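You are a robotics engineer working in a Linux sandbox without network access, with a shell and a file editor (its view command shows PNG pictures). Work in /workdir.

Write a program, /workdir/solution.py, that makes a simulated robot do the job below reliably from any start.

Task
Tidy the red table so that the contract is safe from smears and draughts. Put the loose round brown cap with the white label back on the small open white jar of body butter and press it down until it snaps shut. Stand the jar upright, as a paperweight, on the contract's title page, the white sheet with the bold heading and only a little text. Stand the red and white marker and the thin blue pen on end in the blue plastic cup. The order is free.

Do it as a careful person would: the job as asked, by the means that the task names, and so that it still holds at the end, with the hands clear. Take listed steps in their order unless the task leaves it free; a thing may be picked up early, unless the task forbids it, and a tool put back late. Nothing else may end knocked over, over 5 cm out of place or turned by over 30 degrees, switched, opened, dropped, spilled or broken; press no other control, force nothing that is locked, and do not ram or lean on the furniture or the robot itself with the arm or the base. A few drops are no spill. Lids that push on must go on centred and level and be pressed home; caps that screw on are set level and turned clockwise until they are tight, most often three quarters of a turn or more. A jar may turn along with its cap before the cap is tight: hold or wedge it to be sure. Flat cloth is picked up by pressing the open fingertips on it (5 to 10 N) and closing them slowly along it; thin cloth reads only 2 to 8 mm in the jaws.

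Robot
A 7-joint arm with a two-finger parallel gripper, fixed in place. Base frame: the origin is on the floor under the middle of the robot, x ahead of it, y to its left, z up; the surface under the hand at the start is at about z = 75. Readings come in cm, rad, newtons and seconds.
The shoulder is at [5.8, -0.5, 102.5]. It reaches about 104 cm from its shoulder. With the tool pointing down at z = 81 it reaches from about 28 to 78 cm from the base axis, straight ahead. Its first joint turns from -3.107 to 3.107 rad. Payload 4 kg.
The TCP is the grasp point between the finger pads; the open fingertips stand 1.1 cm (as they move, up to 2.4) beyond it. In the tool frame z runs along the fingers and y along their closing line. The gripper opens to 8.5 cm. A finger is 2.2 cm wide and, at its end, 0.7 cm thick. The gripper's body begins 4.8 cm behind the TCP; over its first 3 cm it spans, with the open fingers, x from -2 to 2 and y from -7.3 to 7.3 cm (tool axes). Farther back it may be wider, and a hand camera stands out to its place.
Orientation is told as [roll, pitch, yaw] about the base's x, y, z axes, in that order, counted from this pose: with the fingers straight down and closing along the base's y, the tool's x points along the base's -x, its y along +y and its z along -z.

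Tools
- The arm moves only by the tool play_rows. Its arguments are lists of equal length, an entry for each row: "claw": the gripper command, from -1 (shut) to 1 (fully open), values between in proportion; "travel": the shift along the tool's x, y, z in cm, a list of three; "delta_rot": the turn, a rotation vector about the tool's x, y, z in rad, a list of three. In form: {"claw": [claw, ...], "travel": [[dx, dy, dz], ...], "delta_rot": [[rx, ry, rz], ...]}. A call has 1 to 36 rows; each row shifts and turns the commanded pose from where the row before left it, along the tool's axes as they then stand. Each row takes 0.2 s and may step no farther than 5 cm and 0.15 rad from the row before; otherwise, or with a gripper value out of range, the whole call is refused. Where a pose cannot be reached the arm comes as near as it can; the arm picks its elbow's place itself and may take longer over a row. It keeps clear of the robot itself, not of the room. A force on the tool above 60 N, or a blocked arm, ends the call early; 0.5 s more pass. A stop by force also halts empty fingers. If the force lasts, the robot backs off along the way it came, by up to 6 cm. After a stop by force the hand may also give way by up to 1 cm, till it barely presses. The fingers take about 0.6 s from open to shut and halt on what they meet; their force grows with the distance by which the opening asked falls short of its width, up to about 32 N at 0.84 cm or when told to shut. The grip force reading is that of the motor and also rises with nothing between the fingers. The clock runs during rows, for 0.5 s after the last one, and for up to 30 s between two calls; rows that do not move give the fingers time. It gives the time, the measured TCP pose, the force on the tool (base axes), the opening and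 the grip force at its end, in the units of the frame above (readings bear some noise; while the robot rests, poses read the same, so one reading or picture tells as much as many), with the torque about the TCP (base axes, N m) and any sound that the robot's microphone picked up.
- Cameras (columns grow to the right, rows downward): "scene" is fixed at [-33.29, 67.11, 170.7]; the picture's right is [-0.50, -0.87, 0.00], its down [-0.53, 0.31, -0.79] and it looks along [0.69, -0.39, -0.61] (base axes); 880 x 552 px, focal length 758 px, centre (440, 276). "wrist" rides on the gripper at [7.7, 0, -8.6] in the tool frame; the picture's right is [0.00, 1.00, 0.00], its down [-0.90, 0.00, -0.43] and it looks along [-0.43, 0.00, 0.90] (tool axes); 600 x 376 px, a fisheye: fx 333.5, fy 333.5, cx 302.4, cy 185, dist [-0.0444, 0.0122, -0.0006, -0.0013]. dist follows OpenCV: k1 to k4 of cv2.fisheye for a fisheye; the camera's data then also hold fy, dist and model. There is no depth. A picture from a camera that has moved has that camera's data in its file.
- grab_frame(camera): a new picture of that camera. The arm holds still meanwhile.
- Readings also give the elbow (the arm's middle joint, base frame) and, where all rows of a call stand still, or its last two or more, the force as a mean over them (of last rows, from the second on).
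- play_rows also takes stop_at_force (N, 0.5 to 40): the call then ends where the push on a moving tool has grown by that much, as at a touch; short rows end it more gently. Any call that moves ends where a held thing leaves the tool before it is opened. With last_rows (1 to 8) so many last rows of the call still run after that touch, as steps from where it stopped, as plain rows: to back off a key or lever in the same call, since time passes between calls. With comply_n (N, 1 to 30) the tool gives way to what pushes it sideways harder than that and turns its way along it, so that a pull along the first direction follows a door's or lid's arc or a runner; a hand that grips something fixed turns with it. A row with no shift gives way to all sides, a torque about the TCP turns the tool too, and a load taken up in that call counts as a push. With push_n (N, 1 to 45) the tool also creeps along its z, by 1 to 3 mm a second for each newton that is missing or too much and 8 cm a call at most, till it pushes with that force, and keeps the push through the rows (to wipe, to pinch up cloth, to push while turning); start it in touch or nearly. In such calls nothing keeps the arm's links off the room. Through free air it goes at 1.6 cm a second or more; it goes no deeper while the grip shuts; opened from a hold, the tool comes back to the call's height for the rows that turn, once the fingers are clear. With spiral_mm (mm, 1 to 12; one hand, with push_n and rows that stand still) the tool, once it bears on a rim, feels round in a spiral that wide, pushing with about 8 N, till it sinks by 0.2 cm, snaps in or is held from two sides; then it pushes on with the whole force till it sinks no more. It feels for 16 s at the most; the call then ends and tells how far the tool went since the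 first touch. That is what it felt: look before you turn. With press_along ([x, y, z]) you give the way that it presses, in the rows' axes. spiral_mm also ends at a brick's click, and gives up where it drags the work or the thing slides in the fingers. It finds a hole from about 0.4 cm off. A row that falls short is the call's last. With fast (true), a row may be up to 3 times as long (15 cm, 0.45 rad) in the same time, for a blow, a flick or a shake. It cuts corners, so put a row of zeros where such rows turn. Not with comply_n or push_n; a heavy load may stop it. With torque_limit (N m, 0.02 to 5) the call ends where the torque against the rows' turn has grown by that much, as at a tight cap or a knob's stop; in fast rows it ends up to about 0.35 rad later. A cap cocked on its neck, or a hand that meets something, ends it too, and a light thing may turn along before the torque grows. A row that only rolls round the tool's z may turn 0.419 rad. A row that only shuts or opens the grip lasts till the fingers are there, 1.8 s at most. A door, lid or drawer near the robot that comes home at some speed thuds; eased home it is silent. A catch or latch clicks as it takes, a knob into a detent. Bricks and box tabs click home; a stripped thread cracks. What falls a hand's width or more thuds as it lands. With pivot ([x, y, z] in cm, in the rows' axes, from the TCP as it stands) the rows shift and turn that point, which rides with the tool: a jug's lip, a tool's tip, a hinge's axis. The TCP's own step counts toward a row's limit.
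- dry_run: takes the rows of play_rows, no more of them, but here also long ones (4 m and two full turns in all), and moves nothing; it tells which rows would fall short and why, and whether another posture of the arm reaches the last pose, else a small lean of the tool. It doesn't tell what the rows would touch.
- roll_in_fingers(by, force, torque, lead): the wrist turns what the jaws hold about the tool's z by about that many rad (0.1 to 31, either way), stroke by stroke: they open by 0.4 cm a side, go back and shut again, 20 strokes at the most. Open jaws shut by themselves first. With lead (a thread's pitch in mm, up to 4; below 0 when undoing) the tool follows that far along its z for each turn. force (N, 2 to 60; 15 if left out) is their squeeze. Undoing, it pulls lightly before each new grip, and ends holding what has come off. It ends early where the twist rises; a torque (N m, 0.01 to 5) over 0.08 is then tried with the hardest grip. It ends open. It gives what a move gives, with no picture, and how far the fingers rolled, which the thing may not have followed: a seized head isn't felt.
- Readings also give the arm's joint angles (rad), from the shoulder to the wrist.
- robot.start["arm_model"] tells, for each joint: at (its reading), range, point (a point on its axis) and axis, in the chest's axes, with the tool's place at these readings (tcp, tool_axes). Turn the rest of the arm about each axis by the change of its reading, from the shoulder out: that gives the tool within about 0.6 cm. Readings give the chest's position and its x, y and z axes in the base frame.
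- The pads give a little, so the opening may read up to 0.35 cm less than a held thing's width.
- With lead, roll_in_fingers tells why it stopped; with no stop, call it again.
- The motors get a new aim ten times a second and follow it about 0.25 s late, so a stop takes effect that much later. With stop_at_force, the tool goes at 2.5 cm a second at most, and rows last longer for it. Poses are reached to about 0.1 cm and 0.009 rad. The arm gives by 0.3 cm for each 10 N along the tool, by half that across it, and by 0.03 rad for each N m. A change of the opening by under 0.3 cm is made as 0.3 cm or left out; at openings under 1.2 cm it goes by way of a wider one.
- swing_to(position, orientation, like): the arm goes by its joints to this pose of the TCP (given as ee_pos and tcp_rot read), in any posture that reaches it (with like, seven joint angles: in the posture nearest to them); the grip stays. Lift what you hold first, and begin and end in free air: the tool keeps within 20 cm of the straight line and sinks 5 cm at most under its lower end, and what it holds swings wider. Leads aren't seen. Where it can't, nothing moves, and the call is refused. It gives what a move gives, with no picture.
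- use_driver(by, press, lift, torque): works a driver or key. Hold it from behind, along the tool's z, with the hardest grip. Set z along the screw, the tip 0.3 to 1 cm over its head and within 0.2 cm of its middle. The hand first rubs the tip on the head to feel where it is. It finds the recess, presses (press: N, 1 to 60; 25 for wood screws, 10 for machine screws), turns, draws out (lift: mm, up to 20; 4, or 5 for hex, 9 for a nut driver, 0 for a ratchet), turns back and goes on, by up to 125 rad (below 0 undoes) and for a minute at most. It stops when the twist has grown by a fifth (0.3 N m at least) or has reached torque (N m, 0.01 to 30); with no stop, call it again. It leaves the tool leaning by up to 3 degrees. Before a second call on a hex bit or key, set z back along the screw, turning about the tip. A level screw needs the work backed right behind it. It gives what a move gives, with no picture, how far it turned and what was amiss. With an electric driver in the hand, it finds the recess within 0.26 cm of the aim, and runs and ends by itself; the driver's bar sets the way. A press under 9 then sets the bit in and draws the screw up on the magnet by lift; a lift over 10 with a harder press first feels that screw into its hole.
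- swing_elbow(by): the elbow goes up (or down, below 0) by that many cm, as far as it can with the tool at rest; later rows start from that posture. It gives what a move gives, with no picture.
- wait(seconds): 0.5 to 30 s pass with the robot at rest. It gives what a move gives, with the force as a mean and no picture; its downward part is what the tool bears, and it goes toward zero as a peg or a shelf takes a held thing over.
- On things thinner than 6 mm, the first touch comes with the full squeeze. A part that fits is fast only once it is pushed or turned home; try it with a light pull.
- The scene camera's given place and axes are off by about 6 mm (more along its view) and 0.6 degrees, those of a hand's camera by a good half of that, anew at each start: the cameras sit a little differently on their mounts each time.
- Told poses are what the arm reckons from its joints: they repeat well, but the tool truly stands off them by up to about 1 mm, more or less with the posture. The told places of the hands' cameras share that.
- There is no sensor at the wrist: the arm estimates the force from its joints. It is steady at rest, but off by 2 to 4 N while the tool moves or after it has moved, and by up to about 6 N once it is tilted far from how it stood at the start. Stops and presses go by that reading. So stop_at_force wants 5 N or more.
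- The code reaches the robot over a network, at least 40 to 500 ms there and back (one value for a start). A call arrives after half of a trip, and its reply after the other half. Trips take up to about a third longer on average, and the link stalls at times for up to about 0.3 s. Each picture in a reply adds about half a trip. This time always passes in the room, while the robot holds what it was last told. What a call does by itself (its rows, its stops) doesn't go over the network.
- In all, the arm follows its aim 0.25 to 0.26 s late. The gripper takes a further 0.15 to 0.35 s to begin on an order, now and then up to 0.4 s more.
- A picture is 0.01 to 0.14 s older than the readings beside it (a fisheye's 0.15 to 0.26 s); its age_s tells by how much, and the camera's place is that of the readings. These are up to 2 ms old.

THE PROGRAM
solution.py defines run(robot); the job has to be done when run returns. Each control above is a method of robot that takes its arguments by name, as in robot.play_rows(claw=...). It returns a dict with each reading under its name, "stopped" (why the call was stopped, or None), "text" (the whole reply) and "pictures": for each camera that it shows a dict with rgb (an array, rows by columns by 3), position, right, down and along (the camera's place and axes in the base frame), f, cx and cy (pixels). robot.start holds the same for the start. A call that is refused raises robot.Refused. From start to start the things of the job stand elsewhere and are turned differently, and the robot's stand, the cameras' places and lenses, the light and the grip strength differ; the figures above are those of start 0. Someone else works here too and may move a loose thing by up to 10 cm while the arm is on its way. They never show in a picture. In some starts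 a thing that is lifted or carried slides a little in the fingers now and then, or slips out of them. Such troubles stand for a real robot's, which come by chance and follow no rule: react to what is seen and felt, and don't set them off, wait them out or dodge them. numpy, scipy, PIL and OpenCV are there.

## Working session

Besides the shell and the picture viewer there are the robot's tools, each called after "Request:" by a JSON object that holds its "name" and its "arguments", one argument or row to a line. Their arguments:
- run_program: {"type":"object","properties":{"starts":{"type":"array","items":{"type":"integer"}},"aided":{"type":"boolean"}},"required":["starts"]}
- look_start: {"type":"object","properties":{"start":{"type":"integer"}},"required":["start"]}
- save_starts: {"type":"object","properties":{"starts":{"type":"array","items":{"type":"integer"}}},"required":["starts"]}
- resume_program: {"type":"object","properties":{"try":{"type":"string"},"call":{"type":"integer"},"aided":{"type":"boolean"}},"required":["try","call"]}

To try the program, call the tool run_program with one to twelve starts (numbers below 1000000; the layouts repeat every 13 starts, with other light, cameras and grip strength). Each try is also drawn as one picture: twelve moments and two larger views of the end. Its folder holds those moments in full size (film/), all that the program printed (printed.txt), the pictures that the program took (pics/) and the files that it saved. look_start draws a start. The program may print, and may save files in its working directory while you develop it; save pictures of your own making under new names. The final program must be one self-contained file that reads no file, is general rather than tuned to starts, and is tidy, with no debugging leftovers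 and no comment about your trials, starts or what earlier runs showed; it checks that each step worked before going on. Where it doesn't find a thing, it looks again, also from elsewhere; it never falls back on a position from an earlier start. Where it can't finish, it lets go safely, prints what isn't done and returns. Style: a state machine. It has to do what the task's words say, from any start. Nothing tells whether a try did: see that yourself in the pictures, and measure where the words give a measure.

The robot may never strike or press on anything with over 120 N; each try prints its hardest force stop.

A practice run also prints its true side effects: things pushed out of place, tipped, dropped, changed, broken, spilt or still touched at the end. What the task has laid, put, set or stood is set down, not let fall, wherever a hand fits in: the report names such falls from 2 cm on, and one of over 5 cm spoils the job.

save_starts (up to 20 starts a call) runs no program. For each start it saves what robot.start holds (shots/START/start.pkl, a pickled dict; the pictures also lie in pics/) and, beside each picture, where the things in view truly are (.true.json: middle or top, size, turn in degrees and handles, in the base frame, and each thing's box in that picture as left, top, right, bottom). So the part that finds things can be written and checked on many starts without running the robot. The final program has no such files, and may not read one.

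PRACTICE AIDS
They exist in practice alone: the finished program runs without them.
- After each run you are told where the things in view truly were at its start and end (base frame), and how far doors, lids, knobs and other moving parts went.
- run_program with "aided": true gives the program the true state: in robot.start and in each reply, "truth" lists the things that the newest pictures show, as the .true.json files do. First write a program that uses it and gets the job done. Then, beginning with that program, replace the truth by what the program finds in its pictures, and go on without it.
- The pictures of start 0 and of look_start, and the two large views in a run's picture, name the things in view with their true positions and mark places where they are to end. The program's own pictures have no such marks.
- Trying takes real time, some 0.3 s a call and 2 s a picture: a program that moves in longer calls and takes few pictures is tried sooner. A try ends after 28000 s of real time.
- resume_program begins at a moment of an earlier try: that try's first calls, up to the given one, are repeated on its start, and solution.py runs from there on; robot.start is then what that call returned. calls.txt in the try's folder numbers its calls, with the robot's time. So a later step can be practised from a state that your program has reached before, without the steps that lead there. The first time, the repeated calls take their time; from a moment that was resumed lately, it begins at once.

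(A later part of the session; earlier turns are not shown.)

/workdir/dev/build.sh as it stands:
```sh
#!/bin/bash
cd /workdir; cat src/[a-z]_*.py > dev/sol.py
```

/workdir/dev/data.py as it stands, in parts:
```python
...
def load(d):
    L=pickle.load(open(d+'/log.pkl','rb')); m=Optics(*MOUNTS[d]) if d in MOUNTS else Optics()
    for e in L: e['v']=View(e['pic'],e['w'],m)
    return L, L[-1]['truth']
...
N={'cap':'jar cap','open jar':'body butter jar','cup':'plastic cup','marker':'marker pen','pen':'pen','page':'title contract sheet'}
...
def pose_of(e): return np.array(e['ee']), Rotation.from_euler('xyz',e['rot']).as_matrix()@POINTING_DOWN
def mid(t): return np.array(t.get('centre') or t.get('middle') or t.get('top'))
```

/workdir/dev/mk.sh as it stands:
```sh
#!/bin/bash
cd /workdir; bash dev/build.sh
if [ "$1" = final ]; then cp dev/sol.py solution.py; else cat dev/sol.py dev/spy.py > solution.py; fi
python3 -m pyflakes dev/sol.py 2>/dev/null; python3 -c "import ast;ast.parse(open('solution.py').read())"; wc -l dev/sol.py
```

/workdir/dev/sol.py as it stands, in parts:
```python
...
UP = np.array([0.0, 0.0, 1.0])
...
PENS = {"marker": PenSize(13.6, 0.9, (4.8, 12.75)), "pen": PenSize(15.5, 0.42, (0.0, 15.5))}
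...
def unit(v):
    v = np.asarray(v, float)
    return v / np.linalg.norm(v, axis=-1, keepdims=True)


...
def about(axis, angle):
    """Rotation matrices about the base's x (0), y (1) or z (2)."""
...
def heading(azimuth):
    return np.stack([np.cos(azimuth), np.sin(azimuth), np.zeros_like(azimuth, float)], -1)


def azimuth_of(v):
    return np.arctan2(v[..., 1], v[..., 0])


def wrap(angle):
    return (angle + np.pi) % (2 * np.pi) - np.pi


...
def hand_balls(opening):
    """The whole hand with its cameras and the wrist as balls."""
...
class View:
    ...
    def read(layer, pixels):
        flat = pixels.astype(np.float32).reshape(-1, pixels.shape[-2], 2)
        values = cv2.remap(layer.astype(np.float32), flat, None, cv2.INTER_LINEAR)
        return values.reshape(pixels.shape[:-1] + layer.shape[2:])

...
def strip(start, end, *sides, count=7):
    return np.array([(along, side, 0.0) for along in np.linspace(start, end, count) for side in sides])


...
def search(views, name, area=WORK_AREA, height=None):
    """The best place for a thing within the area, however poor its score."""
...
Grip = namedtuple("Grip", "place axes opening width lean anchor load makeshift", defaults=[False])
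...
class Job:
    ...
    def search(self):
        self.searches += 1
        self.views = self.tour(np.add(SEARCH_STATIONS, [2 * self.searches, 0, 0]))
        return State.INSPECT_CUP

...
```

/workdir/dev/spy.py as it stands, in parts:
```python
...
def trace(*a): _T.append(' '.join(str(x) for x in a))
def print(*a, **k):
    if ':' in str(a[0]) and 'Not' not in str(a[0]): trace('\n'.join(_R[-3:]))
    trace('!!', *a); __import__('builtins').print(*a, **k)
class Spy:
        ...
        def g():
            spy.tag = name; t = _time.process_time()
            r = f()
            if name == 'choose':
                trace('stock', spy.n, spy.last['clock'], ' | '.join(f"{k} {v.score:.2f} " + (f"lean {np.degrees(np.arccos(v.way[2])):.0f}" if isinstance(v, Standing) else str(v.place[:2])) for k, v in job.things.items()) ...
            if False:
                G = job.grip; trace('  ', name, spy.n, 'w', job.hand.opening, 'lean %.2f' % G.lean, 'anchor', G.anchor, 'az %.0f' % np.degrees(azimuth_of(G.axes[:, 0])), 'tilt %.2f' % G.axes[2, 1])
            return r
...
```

Request:
{"name": "run_program", "arguments": {
  "starts": [142,143,144,145,146,147,148,149],
  "aided": true
}}

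```text
start 142: the program ran to its end; ended at 743 s after 346 calls; force stops 0; side effects: none; picture: runs/027_start142/film.png
truly, at the start (base frame, cm): body butter jar middle [32.0, 3.0, 77.5], turned -6.0 degrees; title contract sheet middle [55.2, 53.5, 75.1], its own corners [[52.9, 35.5, 75.1], [71.4, 45.3, 75.1], [57.5, 71.5, 75.1], [39.0, 61.7, 75.0]], 100% lying open; marker pen middle [60.2, 0.4, 75.9], turned 97.0 degrees; pen middle [35.7, -19.3, 75.4], turned -90.0 degrees; jar cap middle [42.0, -1.0, 75.5], turned 0.0 degrees; plastic cup middle [58.2, 26.4, 78.8], turned 129.0 degrees; mirror middle [40.8, 36.8, 76.1], turned 22.0 degrees; wrapped toilet roll middle [78.0, 5.0, 79.9], turned -15.0 degrees; plain toilet roll middle [65.0, -19.0, 79.9], turned -150.0 degrees
truly, at the end (base frame, cm): body butter jar middle [55.4, 53.1, 77.5], turned 158.0 degrees; title contract sheet middle [55.2, 53.5, 75.1], its own corners [[52.9, 35.5, 75.1], [71.4, 45.3, 75.1], [57.5, 71.5, 75.1], [39.0, 61.7, 75.0]], 100% lying open; marker pen middle [59.5, 26.0, 82.6], turned 71.0 degrees; cup blue top [58.2, 26.4, 75.9], turned 129.0 degrees; pen middle [56.7, 29.0, 83.6], turned -64.0 degrees; plastic cup middle [58.2, 26.4, 78.8], turned 129.0 degrees; mirror middle [40.8, 36.8, 76.1], turned 22.0 degrees; jar cap middle [55.4, 53.1, 79.9], turned -91.0 degrees; middle contract sheet middle [55.6, 53.7, 75.1], its own corners [[52.1, 35.9, 75.1], [71.2, 44.4, 75.1], [59.2, 71.5, 75.0], [40.0, 63.0, 75.0]], 100% lying open; last contract sheet middle [56.2, 54.0, 75.0], its own corners [[55.5, 35.8, 75.0], [73.1, 47.3, 75.0], [56.9, 72.2, 75.0], [39.3, 60.7, 75.0]], 100% lying open; tissue strip middle [82.0, 31.5, 75.0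], its own corners [[67.2, 26.1, 75.0], [97.2, 27.1, 75.0], [96.8, 36.9, 75.0], [66.8, 35.9, 75.0]], 100% lying open; wrapped toilet roll middle [78.0, 5.0, 79.9], turned -15.0 degrees
truly, parts that move: roll wrapper turntable turns from 0 (shut) to 360 (open) degrees: 0 at the start, 0 to 0 on the way, 0 at the end
end 346 742.0 cpu 52

start 143: the program ran to its end; ended at 509 s after 303 calls; force stops 0; side effects: none; picture: runs/027_start143/film.png
truly, at the start (base frame, cm): body butter jar middle [51.4, 16.7, 77.5], turned 169.0 degrees; title contract sheet middle [60.2, 53.5, 75.1], its own corners [[57.9, 35.5, 75.1], [76.4, 45.3, 75.1], [62.5, 71.5, 75.1], [44.0, 61.7, 75.0]], 100% lying open; marker pen middle [65.0, -2.8, 75.9], turned -74.0 degrees; cup blue top [67.1, 12.2, 75.9], turned -47.0 degrees; pen middle [55.5, -7.9, 75.4], turned 101.0 degrees; mirror middle [45.8, 36.8, 76.1], turned 22.0 degrees; middle contract sheet middle [60.6, 53.7, 75.1], its own corners [[57.0, 35.9, 75.1], [76.2, 44.4, 75.1], [64.2, 71.5, 75.0], [45.0, 63.0, 75.0]], 100% lying open
truly, at the end (base frame, cm): body butter jar middle [61.0, 54.2, 77.5], turned -176.0 degrees; title contract sheet middle [60.2, 53.5, 75.1], its own corners [[57.9, 35.5, 75.1], [76.4, 45.3, 75.1], [62.5, 71.5, 75.1], [44.0, 61.7, 75.0]], 100% lying open; marker pen middle [69.1, 13.4, 82.6], turned -137.0 degrees; cup blue top [67.0, 11.9, 75.9], turned -44.0 degrees; pen middle [67.8, 9.5, 82.0], turned 110.0 degrees; plastic cup middle [67.0, 11.9, 78.8], turned -44.0 degrees; wrapped toilet roll middle [83.0, 5.0, 79.9], turned -15.0 degrees; mirror middle [45.8, 36.8, 76.1], turned 22.0 degrees; tissue strip middle [87.0, 31.5, 75.0], its own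 corners [[72.2, 26.1, 75.0], [102.2, 27.1, 75.0], [101.8, 36.9, 75.0], [71.8, 35.9, 75.0]], 100% lying open; wrapped toilet roll middle [95.0, 19.0, 79.9], turned -40.0 degrees; wrapped toilet roll middle [95.0, 7.0, 79.9], turned -65.0 degrees; jar cap middle [61.0, 54.2, 79.9], turned 30.0 degrees; middle contract sheet middle [60.6, 53.7, 75.1], its own corners [[57.0, 35.9, 75.1], [76.2, 44.4, 75.1], [64.2, 71.5, 75.0], [45.0, 63.0, 75.0]], 100% lying open; last contract sheet middle [61.2, 54.0, 75.0], its own corners [[60.5, 35.8, 75.0], [78.1, 47.3, 75.0], [61.9, 72.2, 75.0], [44.3, 60.7, 75.0]], 100% lying open; plain toilet roll middle [70.0, -19.0, 79.9], turned -150.0 degrees
truly, parts that move: roll wrapper turntable turns from 0 (shut) to 360 (open) degrees: 0 at the start, 0 to 0 on the way, 0 at the end
end 303 508.8 cpu 43

start 144: the program ran to its end; ended at 677 s after 345 calls; force stops 0; side effects: none; picture: runs/027_start144/film.png
truly, at the start (base frame, cm): body butter jar middle [70.0, 19.7, 77.5], turned -165.0 degrees; title contract sheet middle [65.2, 53.5, 75.1], its own corners [[62.9, 35.5, 75.1], [81.4, 45.3, 75.1], [67.5, 71.5, 75.1], [49.0, 61.7, 75.0]], 100% lying open; marker pen middle [72.4, -2.0, 75.9], turned 81.0 degrees; cup blue top [61.7, -0.7, 75.9], turned 6.0 degrees; pen middle [58.8, -12.8, 75.4], turned 14.0 degrees; plastic cup middle [61.7, -0.7, 78.8], turned 6.0 degrees; jar cap middle [52.0, -1.0, 75.5], turned 0.0 degrees; plain toilet roll middle [75.0, -19.0, 79.9], turned -150.0 degrees; plain toilet roll middle [74.0, -31.0, 79.9], turned 0.0 degrees; wrapped toilet roll middle [88.0, 5.0, 79.9], turned -15.0 degrees; plain toilet roll middle [87.0, -19.5, 79.9], turned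 -80.0 degrees
truly, at the end (base frame, cm): body butter jar middle [65.5, 52.7, 77.5], turned -121.0 degrees; title contract sheet middle [65.2, 53.5, 75.1], its own corners [[62.9, 35.5, 75.1], [81.4, 45.3, 75.1], [67.5, 71.5, 75.1], [49.0, 61.7, 75.0]], 100% lying open; marker pen middle [62.8, -2.8, 82.7], turned 117.0 degrees; cup blue top [61.7, -0.8, 75.9], turned 6.0 degrees; pen middle [63.9, 1.2, 83.6], turned -136.0 degrees; plastic cup middle [61.7, -0.8, 78.8], turned 6.0 degrees; wrapped toilet roll middle [88.0, 5.0, 79.9], turned -15.0 degrees; plain toilet roll middle [75.0, -19.0, 79.9], turned -150.0 degrees; mirror middle [50.8, 36.8, 76.1], turned 22.0 degrees; plain toilet roll middle [87.0, -19.5, 79.9], turned -80.0 degrees
truly, parts that move: roll wrapper turntable turns from 0 (shut) to 360 (open) degrees: 0 at the start, 0 to 0 on the way, 0 at the end
end 345 676.1 cpu 51

start 145: the program ran to its end; ended at 466 s after 292 calls; force stops 0; side effects: none; picture: runs/027_start145/film.png
truly, at the start (base frame, cm): body butter jar middle [58.8, 6.7, 77.5], turned -154.0 degrees; title contract sheet middle [65.2, 48.5, 75.1], its own corners [[62.9, 30.5, 75.1], [81.4, 40.3, 75.1], [67.5, 66.5, 75.1], [49.0, 56.7, 75.0]], 100% lying open; marker pen middle [75.6, -6.0, 75.9], turned -99.0 degrees; cup blue top [82.1, 17.4, 75.9], turned -6.0 degrees; pen middle [56.0, -41.5, 75.4], turned 37.0 degrees; mirror middle [50.8, 31.8, 76.1], turned 22.0 degrees; middle contract sheet middle [65.6, 48.7, 75.1], its own corners [[62.0, 30.9, 75.1], [81.2, 39.4, 75.1], [69.2, 66.5, 75.0], [50.0, 58.0, 75.0]], 100% lying open; last contract sheet middle [66.2, 49.0, 75.0], its own corners [[65.5, 30.8, 75.0],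 [83.1, 42.3, 75.0], [66.9, 67.2, 75.0], [49.3, 55.7, 75.0]], 100% lying open
truly, at the end (base frame, cm): body butter jar middle [66.3, 48.6, 77.5], turned -110.0 degrees; title contract sheet middle [65.2, 48.5, 75.1], its own corners [[62.9, 30.5, 75.1], [81.4, 40.3, 75.1], [67.5, 66.5, 75.1], [49.0, 56.7, 75.0]], 100% lying open; marker pen middle [83.2, 19.5, 82.6], turned -116.0 degrees; cup blue top [82.2, 17.3, 75.9], turned -4.0 degrees; pen middle [84.1, 15.1, 83.6], turned 139.0 degrees; plastic cup middle [82.2, 17.3, 78.8], turned -4.0 degrees; tissue strip middle [92.0, 26.5, 75.0], its own corners [[77.2, 21.1, 75.0], [107.2, 22.1, 75.0], [106.8, 31.9, 75.0], [76.8, 30.9, 75.0]], 100% lying open; wrapped toilet roll middle [100.0, 14.0, 79.9], turned -40.0 degrees; jar cap middle [66.3, 48.6, 79.9], turned 45.0 degrees; wrapped toilet roll middle [88.0, 0.0, 79.9], turned -15.0 degrees; mirror middle [50.8, 31.8, 76.1], turned 22.0 degrees; middle contract sheet middle [65.6, 48.7, 75.1], its own corners [[62.0, 30.9, 75.1], [81.2, 39.4, 75.1], [69.2, 66.5, 75.0], [50.0, 58.0, 75.0]], 100% lying open; last contract sheet middle [66.2, 49.0, 75.0], its own corners [[65.5, 30.8, 75.0], [83.1, 42.3, 75.0], [66.9, 67.2, 75.0], [49.3, 55.7, 75.0]], 100% lying open; wrapped toilet roll middle [100.0, 2.0, 79.9], turned -65.0 degrees
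truly, parts that move: roll wrapper turntable turns from 0 (shut) to 360 (open) degrees: 0 at the start, 0 to 0 on the way, 0 at the end; roll wrapper crank turns from 0 (shut) to 360 (open) degrees: 0 at the start, 0 to 0 on the way, 0 at the end
end 292 466.0 cpu 40

start 146: the program ran to its end; ended at 619 s after 341 calls; force stops 0; side effects: none; picture: runs/027_start146/film.png
truly, at the start (base frame, cm): body butter jar middle [40.0, 11.9, 77.5], turned 136.0 degrees; title contract sheet middle [60.2, 48.5, 75.1], its own corners [[57.9, 30.5, 75.1], [76.4, 40.3, 75.1], [62.5, 66.5, 75.1], [44.0, 56.7, 75.0]], 100% lying open; marker pen middle [61.3, -6.5, 75.9], turned 1.0 degrees; cup blue top [61.9, 3.3, 75.9], turned -150.0 degrees; pen middle [53.5, -40.1, 75.4], turned -9.0 degrees; plastic cup middle [61.9, 3.3, 78.8], turned -150.0 degrees; jar cap middle [47.0, -6.0, 75.5], turned 0.0 degrees; mirror middle [45.8, 31.8, 76.1], turned 22.0 degrees
truly, at the end (base frame, cm): body butter jar middle [60.7, 48.4, 77.5], turned 76.0 degrees; title contract sheet middle [60.2, 48.5, 75.1], its own corners [[57.9, 30.5, 75.1], [76.4, 40.3, 75.1], [62.5, 66.5, 75.1], [44.0, 56.7, 75.0]], 100% lying open; marker pen middle [64.1, 3.2, 82.7], turned -170.0 degrees; cup blue top [61.9, 3.2, 75.9], turned -150.0 degrees; pen middle [61.7, 6.4, 83.3], turned 93.0 degrees; plastic cup middle [61.9, 3.2, 78.8], turned -150.0 degrees; wrapped toilet roll middle [83.0, 0.0, 79.9], turned -15.0 degrees; mirror middle [45.8, 31.8, 76.1], turned 22.0 degrees; tissue strip middle [87.0, 26.5, 75.0], its own corners [[72.2, 21.1, 75.0], [102.2, 22.1, 75.0], [101.8, 31.9, 75.0], [71.8, 30.9, 75.0]], 100% lying open; wrapped toilet roll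 middle [95.0, 14.0, 79.9], turned -40.0 degrees; plain toilet roll middle [70.0, -24.0, 79.9], turned -150.0 degrees; jar cap middle [60.7, 48.4, 79.9], turned 30.0 degrees; wrapped toilet roll middle [95.0, 2.0, 79.9], turned -65.0 degrees
truly, parts that move: roll wrapper turntable turns from 0 (shut) to 360 (open) degrees: 0 at the start, 0 to 0 on the way, 0 at the end
STAND_PEN: the thing slipped out of the fingers
end 341 618.5 cpu 51

start 147: the program ran to its end; ended at 565 s after 288 calls; force stops 0; side effects: none; picture: runs/027_start147/film.png
truly, at the start (base frame, cm): body butter jar middle [66.6, 22.7, 77.5], turned 86.0 degrees; title contract sheet middle [60.2, 58.5, 75.1], its own corners [[57.9, 40.5, 75.1], [76.4, 50.3, 75.1], [62.5, 76.5, 75.1], [44.0, 66.7, 75.0]], 100% lying open; marker pen middle [68.3, 10.0, 75.9], turned -76.0 degrees; pen middle [41.2, -17.2, 75.4], turned -68.0 degrees; mirror middle [45.8, 41.8, 76.1], turned 22.0 degrees; jar cap middle [47.0, 4.0, 75.5], turned 0.0 degrees
truly, at the end (base frame, cm): body butter jar middle [60.9, 58.2, 77.5], turned 131.0 degrees; title contract sheet middle [60.2, 58.5, 75.1], its own corners [[57.9, 40.5, 75.1], [76.4, 50.3, 75.1], [62.5, 76.5, 75.1], [44.0, 66.7, 75.0]], 100% lying open; marker pen middle [59.8, 9.5, 82.6], turned -164.0 degrees; cup blue top [57.5, 8.6, 75.9], turned -72.0 degrees; pen middle [56.7, 5.8, 83.6], turned 77.0 degrees; plastic cup middle [57.5, 8.6, 78.8], turned -72.0 degrees; mirror middle [45.8, 41.8, 76.1], turned 22.0 degrees; wrapped toilet roll middle [83.0, 10.0, 79.9], turned -15.0 degrees; plain toilet roll middle [70.0, -14.0, 79.9], turned -150.0 degrees
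truly, parts that move: roll wrapper turntable turns from 0 (shut) to 360 (open) degrees: 0 at the start, 0 to 0 on the way, 0 at the end; roll wrapper crank turns from 0 (shut) to 360 (open) degrees: 0 at the start, 0 to 0 on the way, 0 at the end
end 288 564.7 cpu 45

start 148: the program ran to its end; ended at 530 s after 287 calls; force stops 0; side effects: none; picture: runs/027_start148/film.png
truly, at the start (base frame, cm): body butter jar middle [59.5, -1.0, 77.5], turned 111.0 degrees; title contract sheet middle [55.2, 53.5, 75.1], its own corners [[52.9, 35.5, 75.1], [71.4, 45.3, 75.1], [57.5, 71.5, 75.1], [39.0, 61.7, 75.0]], 100% lying open; marker pen middle [74.7, -7.6, 75.9], turned 4.0 degrees; cup blue top [60.8, 20.0, 75.9], turned 75.0 degrees; pen middle [44.7, -37.0, 75.4], turned -84.0 degrees; plain toilet roll middle [65.0, -19.0, 79.9], turned -150.0 degrees; jar cap middle [42.0, -1.0, 75.5], turned 0.0 degrees; plain toilet roll middle [64.0, -31.0, 79.9], turned 0.0 degrees; plain toilet roll middle [77.0, -19.5, 79.9], turned -80.0 degrees; wrapped toilet roll middle [78.0, 5.0, 79.9], turned -15.0 degrees; plain toilet roll middle [76.0, -32.0, 79.9], turned 70.0 degrees; plastic cup middle [60.8, 20.0, 78.8], turned 75.0 degrees; wrapped toilet roll middle [90.0, -5.0, 79.9], turned -90.0 degrees; plain toilet roll middle [90.0, -19.0, 79.9], turned -10.0 degrees
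truly, at the end (base frame, cm): body butter jar middle [56.3, 54.0, 77.5], turned 157.0 degrees; title contract sheet middle [55.2, 53.5, 75.1], its own corners [[52.9, 35.5, 75.1], [71.4, 45.3, 75.1], [57.5, 71.5, 75.1], [39.0, 61.7, 75.0]], 100% lying open; marker pen middle [62.9, 20.8, 82.7], turned -154.0 degrees; cup blue top [60.8, 19.8, 75.9], turned 76.0 degrees; pen middle [61.5, 16.9, 83.6], turned 108.0 degrees; plastic cup middle [60.8, 19.8, 78.8], turned 76.0 degrees; mirror middle [40.8, 36.8, 76.1], turned 22.0 degrees; jar cap middle [56.3, 54.0, 79.9], turned 45.0 degrees; middle contract sheet middle [55.6, 53.7, 75.1], its own corners [[52.0, 35.9, 75.1], [71.2, 44.4, 75.1], [59.2, 71.5, 75.0], [40.0, 63.0, 75.0]], 100% lying open; wrapped toilet roll middle [78.0, 5.0, 79.9], turned -15.0 degrees; tissue strip middle [82.0, 31.5, 75.0], its own corners [[67.2, 26.1, 75.0], [97.2, 27.1, 75.0], [96.8, 36.9, 75.0], [66.8, 35.9, 75.0]], 100% lying open; last contract sheet middle [56.2, 54.0, 75.0], its own corners [[55.5, 35.8, 75.1], [73.1, 47.3, 75.0], [56.9, 72.2, 75.0], [39.3, 60.7, 75.0]], 100% lying open; wrapped toilet roll middle [90.0, 19.0, 79.9], turned -40.0 degrees
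truly, parts that move: roll wrapper turntable turns from 0 (shut) to 360 (open) degrees: 0 at the start, 0 to 0 on the way, 0 at the end
end 287 530.0 cpu 45

start 149: the program ran to its end; ended at 510 s after 286 calls; force stops 0; side effects: none; picture: runs/027_start149/film.png
truly, at the start (base frame, cm): body butter jar middle [52.4, -5.1, 77.5], turned 14.0 degrees; title contract sheet middle [55.2, 53.5, 75.1], its own corners [[52.9, 35.5, 75.1], [71.4, 45.3, 75.1], [57.5, 71.5, 75.1], [39.0, 61.7, 75.0]], 100% lying open; marker pen middle [58.4, 5.1, 75.9], turned -145.0 degrees; pen middle [50.4, -35.5, 75.4], turned -44.0 degrees; jar cap middle [42.0, -1.0, 75.5], turned 0.0 degrees; wrapped toilet roll middle [78.0, 5.0, 79.9], turned -15.0 degrees; plastic cup middle [71.1, 25.7, 78.8], turned 27.0 degrees; plain toilet roll middle [65.0, -19.0, 79.9], turned -150.0 degrees; mirror middle [40.8, 36.8, 76.1], turned 22.0 degrees; plain toilet roll middle [77.0, -19.5, 79.9], turned -80.0 degrees; wrapped toilet roll middle [90.0, 7.0, 79.9], turned -65.0 degrees; wrapped toilet roll middle [90.0, 19.0, 79.9], turned -40.0 degrees; wrapped toilet roll middle [90.0, -5.0, 79.9], turned -90.0 degrees; tissue strip middle [82.0, 31.5, 75.0], its own corners [[67.2, 26.1, 75.0], [97.2, 27.1, 75.0], [96.8, 36.9, 75.0], [66.8, 35.9, 75.0]], 100% lying open
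truly, at the end (base frame, cm): body butter jar middle [55.8, 53.4, 77.5], turned 29.0 degrees; title contract sheet middle [55.2, 53.5, 75.1], its own corners [[52.9, 35.5, 75.1], [71.4, 45.3, 75.1], [57.5, 71.5, 75.1], [39.0, 61.7, 75.0]], 100% lying open; marker pen middle [70.1, 24.4, 81.8], turned 38.0 degrees; cup blue top [71.6, 25.5, 75.9], turned 27.0 degrees; pen middle [73.9, 23.8, 83.6], turned 156.0 degrees; plastic cup middle [71.6, 25.5, 78.8], turned 27.0 degrees; tissue strip middle [82.0, 31.5, 75.0], its own corners [[67.2, 26.1, 75.0], [97.2, 27.1, 75.0], [96.8, 36.9, 75.0], [66.8, 35.9, 75.0]], 100% lying open; jar cap middle [55.8, 53.4, 79.9], turned 15.0 degrees; wrapped toilet roll middle [90.0, 19.0, 79.9], turned -40.0 degrees; middle contract sheet middle [55.6, 53.7, 75.1], its own corners [[52.0, 35.9, 75.1], [71.2, 44.4, 75.1], [59.2, 71.5, 75.0], [40.0, 63.0, 75.0]], 100% lying open; last contract sheet middle [56.2, 54.0, 75.0], its own corners [[55.5, 35.8, 75.0], [73.1, 47.3, 75.0], [56.9, 72.2, 75.0], [39.3, 60.7, 75.0]], 100% lying open; mirror middle [40.8, 36.8, 76.1], turned 22.0 degrees; wrapped toilet roll middle [78.0, 5.0, 79.9], turned -15.0 degrees; wrapped toilet roll middle [90.0, 7.0, 79.9], turned -65.0 degrees
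truly, parts that move: roll wrapper turntable turns from 0 (shut) to 360 (open) degrees: 0 at the start, 0 to 0 on the way, 0 at the end
end 286 509.4 cpu 43
```

```bash
cd /workdir/dev; cat > t_lean.py <<'E'
from data import *
import os
for d in sorted(sum((glob.glob('/workdir/runs/%s_start*'%r) for r in sys.argv[1:]),[])):
    L=pickle.load(open(d+'/log.pkl','rb'))['log']; out=[]
    for k,n in (('marker pen','marker'),('pen','pen')):
        seq=[]
        for e in L:
            t=e['truth'].get(k)
            if k not in e['fresh'] or (e['grip'] and e['goal']==n) or 'plastic cup' not in e['truth']: continue
            m=mid(t)-mid(e['truth']['plastic cup'])
            if np.hypot(*m[:2])<5 and m[2]>1.5:
                tl=t['tilt']; tl=abs(90-tl) if 45<tl<135 else min(tl,180-tl)
                a=np.radians(t['turn'] if 'turn' in t else t['turned']); w=heading(a)*np.sin(np.radians(tl))*PENS[n].length/2
                f=(m+w)[:2]; s='%d@%d f%.1f'%(tl,np.degrees(a),-f@heading(a)[:2])
                if not seq or abs(seq[-1][0]-tl)>1.5: seq.append((tl,s))
        out.append(n[0]+': '+' > '.join(s for _,s in seq))
    print(os.path.basename(d),' | '.join(out))
E
python3 - <<'E'
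import pickle
L=pickle.load(open('/workdir/runs/027_start143/log.pkl','rb'))['log']; print(L[-1]['truth']['pen'])
E
python3 t_lean.py 024 025 027
```

```text
{'name': 'pen', 'centre': [67.8, 9.5, 82.0], 'size': [15.5, 1.2, 1.0], 'yaw': 110.0, 'tilt': 70, 'foot_top_z': [75.5, 88.4]}Traceback (most recent call last):
  File "/workdir/dev/t_lean.py", line 13, in <module>
    a=np.radians(t['turn'] if 'turn' in t else t['turned']); w=heading(a)*np.sin(np.radians(tl))*PENS[n].length/2
                                               ~^^^^^^^^^^
KeyError: 'turned'
```

```bash
cd /workdir/dev; python3 - <<'E'
s=open('t_lean.py').read()
a=s.index("                tl=t['tilt']"); b=s.index("        out.append(n[0]")
s=s[:a]+"""                h=t['foot_top_z'][1]-75.9; P=PENS[n]; th=np.radians(np.arange(0,50)); tl=int(np.argmin(np.abs(P.length*np.cos(th)+1.6*P.radius*np.sin(th)-h)[3:]))+3
                s='%d r%.1f@%d'%(tl,np.hypot(*m[:2]),np.degrees(azimuth_of(m)))
                if not seq or np.linalg.norm(seq[-1][0]-m)>0.4: seq.append((m,s))
"""+s[b:]
open('t_lean.py','w').write(s)
E
python3 t_lean.py 024 025 027
```

```text
024_start10 m: 15 r1.6@119 | p: 
024_start11 m: 12 r2.3@-97 > 34 r1.9@38 | p: 36 r2.8@142
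024_start2 m: 6 r2.3@0 | p: 5 r2.9@136
024_start5 m: 12 r2.5@31 | p: 5 r3.0@143
024_start6 m: 6 r2.5@116 | p: 5 r2.9@-3
024_start7 m: 6 r2.4@-29 > 34 r1.8@63 | p: 12 r2.9@90
024_start8 m: 6 r2.3@-2 | p: 5 r2.9@-128
025_start130 m: 12 r2.5@31 | p: 9 r2.9@-75
025_start131 m: 15 r1.4@123 | p: 38 r2.4@-102
025_start132 m: 12 r2.5@73 | p: 9 r3.0@-61
025_start133 m: 6 r2.3@2 > 12 r2.4@14 | p: 9 r2.9@-88
025_start134 m: 15 r1.9@105 | p: 9 r2.9@-33
025_start135 m: 12 r2.5@101 | p: 5 r2.9@-33
025_start136 m: 6 r2.2@-10 > 32 r1.9@74 | p: 38 r2.6@-127
025_start137 m: 6 r2.4@-27 > 31 r2.0@53 | p: 36 r2.4@90
025_start138 m: 6 r2.3@-12 > 6 r2.3@-2 | p: 5 r2.9@123
025_start139 m: 12 r2.5@36 | p: 9 r3.0@-61
025_start140 m: 12 r2.4@-27 | p: 5 r3.0@78
025_start142 m: 12 r2.4@-165 > 35 r1.8@-86 | p: 9 r3.0@1
027_start142 m: 15 r1.4@-17 | p: 9 r3.0@119
027_start143 m: 12 r2.4@29 | p: 39 r2.5@-71
027_start144 m: 12 r2.3@-61 | p: 5 r3.0@42
027_start145 m: 12 r2.5@61 | p: 9 r2.9@-49
027_start146 m: 12 r2.2@-2 | p: 17 r3.2@93
027_start147 m: 12 r2.5@21 | p: 9 r2.9@-105
027_start148 m: 6 r2.3@19 | p: 9 r3.0@-76
027_start149 m: 33 r1.8@-141 | p: 5 r2.9@-36
```

```bash
cd /workdir/dev; cat > t.py <<'E'
from data import *
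import os,re
for d in sorted(glob.glob('/workdir/runs/02[57]_start*')):
    L=pickle.load(open(d+'/log.pkl','rb'))['log']; tr=open(d+'/trace.txt').read().splitlines()
    for i,e in enumerate(L):
        if e['tag']!='entry': continue
        nxt=next((x for x in L[i+1:] if x['tag']=='inspect_cup'),None); k=N[e['goal']]
        dc=(mid(nxt['truth']['plastic cup'])-mid(e['truth']['plastic cup']))[:2]
        st=[l for l in tr if l.strip().startswith('call') and e['n']<int(l.split()[1])<e['n']+6]
        F=[re.search(r'F (\[.*?\])',l).group(1) for l in st]
        z=[mid(nxt['truth'][q])[2] for q in ('marker pen','pen')]
        bad=(81<z[0]<82.2 and not 81<mid(e['truth']['marker pen'])[2]<82.2) or (e['goal']=='pen' and z[1]<82.8)
        p,A=pose_of(e); g=Grip(*e['grip']); way=A@about(1,g.lean)[:,0]
        aside=wrap(azimuth_of(way)-azimuth_of(A[:,2]))
        if bad or np.linalg.norm(dc)>0.25 or 'start14' in d: print(os.path.basename(d)[-3:],e['goal'][0],'BAD' if bad else '   ','cup %.1f'%np.linalg.norm(dc),'aside %.1f'%aside,'slant %.2f'%np.arccos(way[2]),z[0],z[1],len(F),F[-1:] )
E
python3 t.py
```

```text
131 p BAD cup 0.3 aside -1.6 slant 0.16 82.6 82.1 1 ['[0.0, 0.7, 2.6]']
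133 p     cup 0.4 aside -0.8 slant 0.16 82.7 83.6 1 ['[-0.1, -0.3, 0.7]']
135 p     cup 0.4 aside -1.7 slant 0.16 82.6 83.6 1 ['[-1.3, -2.4, 0.5]']
136 p BAD cup 0.3 aside 0.8 slant 0.16 81.9 82.1 1 ['[-4.5, -1.9, -2.8]']
137 p BAD cup 0.1 aside 0.8 slant 0.16 81.9 82.3 1 ['[-1.7, 0.4, 1.9]']
140 m     cup 0.0 aside 0.0 slant 0.16 82.7 75.4 1 ['[0.0, 0.4, -1.0]']
140 p     cup 0.0 aside 1.7 slant 0.16 82.7 83.6 1 ['[-1.4, -0.6, 0.8]']
142 m     cup 0.0 aside -0.8 slant 0.11 75.9 75.4 0 []
142 m     cup 0.1 aside 1.7 slant 0.15 82.7 75.4 1 ['[2.9, 0.1, 1.0]']
142 p BAD cup 0.6 aside -0.9 slant 0.17 81.8 75.4 3 ['[2.2, -1.1, 0.4]']
142 p     cup 0.0 aside 0.8 slant 0.11 81.8 83.6 1 ['[0.4, 0.0, -0.7]']
142 m     cup 0.0 aside -1.7 slant 0.11 82.6 75.4 1 ['[1.6, -0.4, 1.0]']
142 p     cup 0.0 aside 0.8 slant 0.16 82.6 83.6 1 ['[1.1, -1.6, 0.3]']
143 m     cup 0.0 aside 0.8 slant 0.17 82.6 75.4 1 ['[4.2, 1.7, 4.0]']
143 p BAD cup 0.3 aside -0.8 slant 0.16 82.6 82.0 1 ['[3.0, 1.1, 4.3]']
144 m     cup 0.1 aside -1.6 slant 0.16 82.7 75.4 1 ['[0.7, -0.4, 2.6]']
144 p     cup 0.0 aside 1.6 slant 0.16 82.7 83.6 1 ['[-0.2, 1.1, 0.9]']
145 m     cup 0.0 aside 0.8 slant 0.17 82.6 75.4 1 ['[1.8, 2.7, 2.3]']
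145 p     cup 0.1 aside -0.8 slant 0.16 82.6 83.6 1 ['[1.4, 0.7, 1.5]']
146 m     cup 0.0 aside -0.8 slant 0.16 82.7 75.4 1 ['[0.1, 0.3, 2.5]']
146 p     cup 0.1 aside 0.8 slant 0.17 82.7 83.3 1 ['[0.2, -1.4, 2.5]']
147 m     cup 0.0 aside 0.8 slant 0.16 82.6 75.4 1 ['[2.0, -1.0, -1.1]']
147 p     cup 0.0 aside -0.8 slant 0.16 82.6 83.6 1 ['[2.6, -2.9, -0.3]']
148 m     cup 0.0 aside -0.8 slant 0.17 82.7 75.4 1 ['[-1.7, 0.6, 1.3]']
148 p     cup 0.2 aside -0.9 slant 0.16 82.7 83.6 1 ['[1.5, 0.2, -0.4]']
149 m BAD cup 0.2 aside -0.8 slant 0.16 81.8 75.4 1 ['[-1.2, -4.4, -1.4]']
149 p     cup 0.3 aside -0.8 slant 0.11 81.8 83.6 1 ['[-0.1, -2.4, -0.4]']
```

```bash
cd /workdir/dev; cat > t.py <<'E'
from data import *
import os,re
for d in sorted(glob.glob('/workdir/runs/02[457]_start*')):
    L=pickle.load(open(d+'/log.pkl','rb'))['log']; tr=open(d+'/trace.txt').read().splitlines()
    for i,e in enumerate(L):
        if e['tag']!='entry' or e['goal']!='pen': continue
        nxt=next((x for x in L[i+1:] if x['tag']=='inspect_cup'),None)
        prev=[x for x in L[:i] if x['tag']=='inspect_cup'][-1]
        cup=mid(prev['truth']['plastic cup']); m=mid(prev['truth']['marker pen'])
        if m[2]<82.3: continue
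        o=unit((m-cup)*[1,1,0]); r=np.hypot(*(m-cup)[:2]); w=unit(UP+o*0.16*(r>2)); M=m+np.outer(np.linspace(-6,6,25),w)
        st=[l for l in tr if l.strip().startswith('call') and e['n']<int(l.split()[1])<e['n']+6]
        if not st: continue
        seat=np.array(eval(re.search(r'(\[.*?\]) w',st[-1]).group(1)))
        p,A=pose_of(e); g=Grip(*e['grip'])
        def gap(pl,b): c=pl+b[:,:3]@A.T; return (np.linalg.norm(c[:,None]-M,axis=-1).min(1)-b[:,3]-0.9).min()
        ss=np.linspace(0,1,9)
        z=[mid(nxt['truth'][q])[2] for q in ('marker pen','pen')]; way=A@about(1,g.lean)[:,0]
        print(os.path.basename(d)[-3:],'M' if z[0]<82.2 else ' ','P' if z[1]<82.8 else ' ','pen gap %.1f seat %.1f'%(min(gap(p+(seat-p)*s,g.load) for s in ss),gap(seat,g.load)),'hand %.1f'%gap(seat,hand_balls(2.2)),'apart %d'%np.degrees(wrap(azimuth_of(way)-azimuth_of(o))))
E
python3 t.py
```

```text
t11 M P pen gap 1.6 seat 1.7 hand 3.7 apart -171
rt2     pen gap 1.8 seat 2.0 hand 3.8 apart 136
rt5     pen gap 1.6 seat 1.7 hand 2.3 apart 117
rt6     pen gap 1.4 seat 1.5 hand 2.4 apart -117
rt7 M   pen gap 1.4 seat 1.4 hand 2.3 apart 122
rt8     pen gap 1.6 seat 1.6 hand 3.6 apart -118
130     pen gap 1.4 seat 1.4 hand 2.4 apart -107
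131   P pen gap 1.1 seat 2.0 hand 2.2 apart -170
132     pen gap 1.6 seat 1.7 hand 1.6 apart -135
133     pen gap 1.1 seat 1.2 hand 1.9 apart -92
134     pen gap 1.4 seat 2.1 hand 2.3 apart -136
135     pen gap 2.0 seat 2.0 hand 4.0 apart -133
136 M P pen gap 1.3 seat 1.3 hand 1.9 apart 114
137 M P pen gap 1.1 seat 1.1 hand 2.1 apart 102
138     pen gap 1.9 seat 2.0 hand 1.8 apart 135
139     pen gap 1.0 seat 1.1 hand 1.9 apart -98
140     pen gap 1.5 seat 1.6 hand 3.4 apart 104
142 M P pen gap 1.6 seat 1.6 hand 2.1 apart -135
142     pen gap 0.8 seat 1.9 hand 1.9 apart 136
143   P pen gap 1.3 seat 1.3 hand 2.3 apart -105
144     pen gap 1.4 seat 1.5 hand 3.2 apart 106
145     pen gap 1.4 seat 1.4 hand 2.4 apart -105
146     pen gap 0.9 seat 0.9 hand 1.5 apart 91
147     pen gap 1.5 seat 1.5 hand 1.8 apart -126
148     pen gap 0.9 seat 0.9 hand 1.7 apart -96
```

```bash
cd /workdir; bash dev/mk.sh final; awk 'length>120' solution.py | wc -l; grep -n -i "truth\|debug\|start[0-9]\|open(\|pickle\|trial" solution.py; grep -n "print(" solution.py; python3 -m pyflakes solution.py; cat src/b_view.py | grep -n '#\|"""' | cut -c1-130
```

```text
1479 dev/sol.py
0
348:    def places(trial):
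350:            view.remount(trial)
353:    def misfit(trial, pairs):
354:        now = places(trial)
355:        return np.concatenate([(now[a][i] - now[b][j]).ravel() / 0.06 for a, i, b, j in pairs] + [trial / spread])
1125:                print(f"{state.name}: {trouble}")
1474:            print("Not done:", GOALS[goal])
2:# ---------------------------------------------------------------------------------- pictures
8:    """Square cells on a level plane; rows run along x and columns along y."""
26:    """A wrist camera picture with its fisheye model and its colour layers."""
40:        """Correct the told pose by the mount's error: a shift and a turn in the camera's axes."""
62:        """Take what lies within these points out of sight."""
82:        """Where the pixels' rays meet the level plane `height` above the table."""
96:        """Wide areas that are about as red and as dark as the reddest table nearby, small specks included."""
108:    """Cells where the score is locally highest, best first."""
114:    """Pixels of the small light specks in the table's paint."""
131:    """The colour that white things have in these pictures."""
139:    """The camera's colour cast and its mount's error, the latter from making the specks agree."""
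python3.13: No module named pyflakes
```

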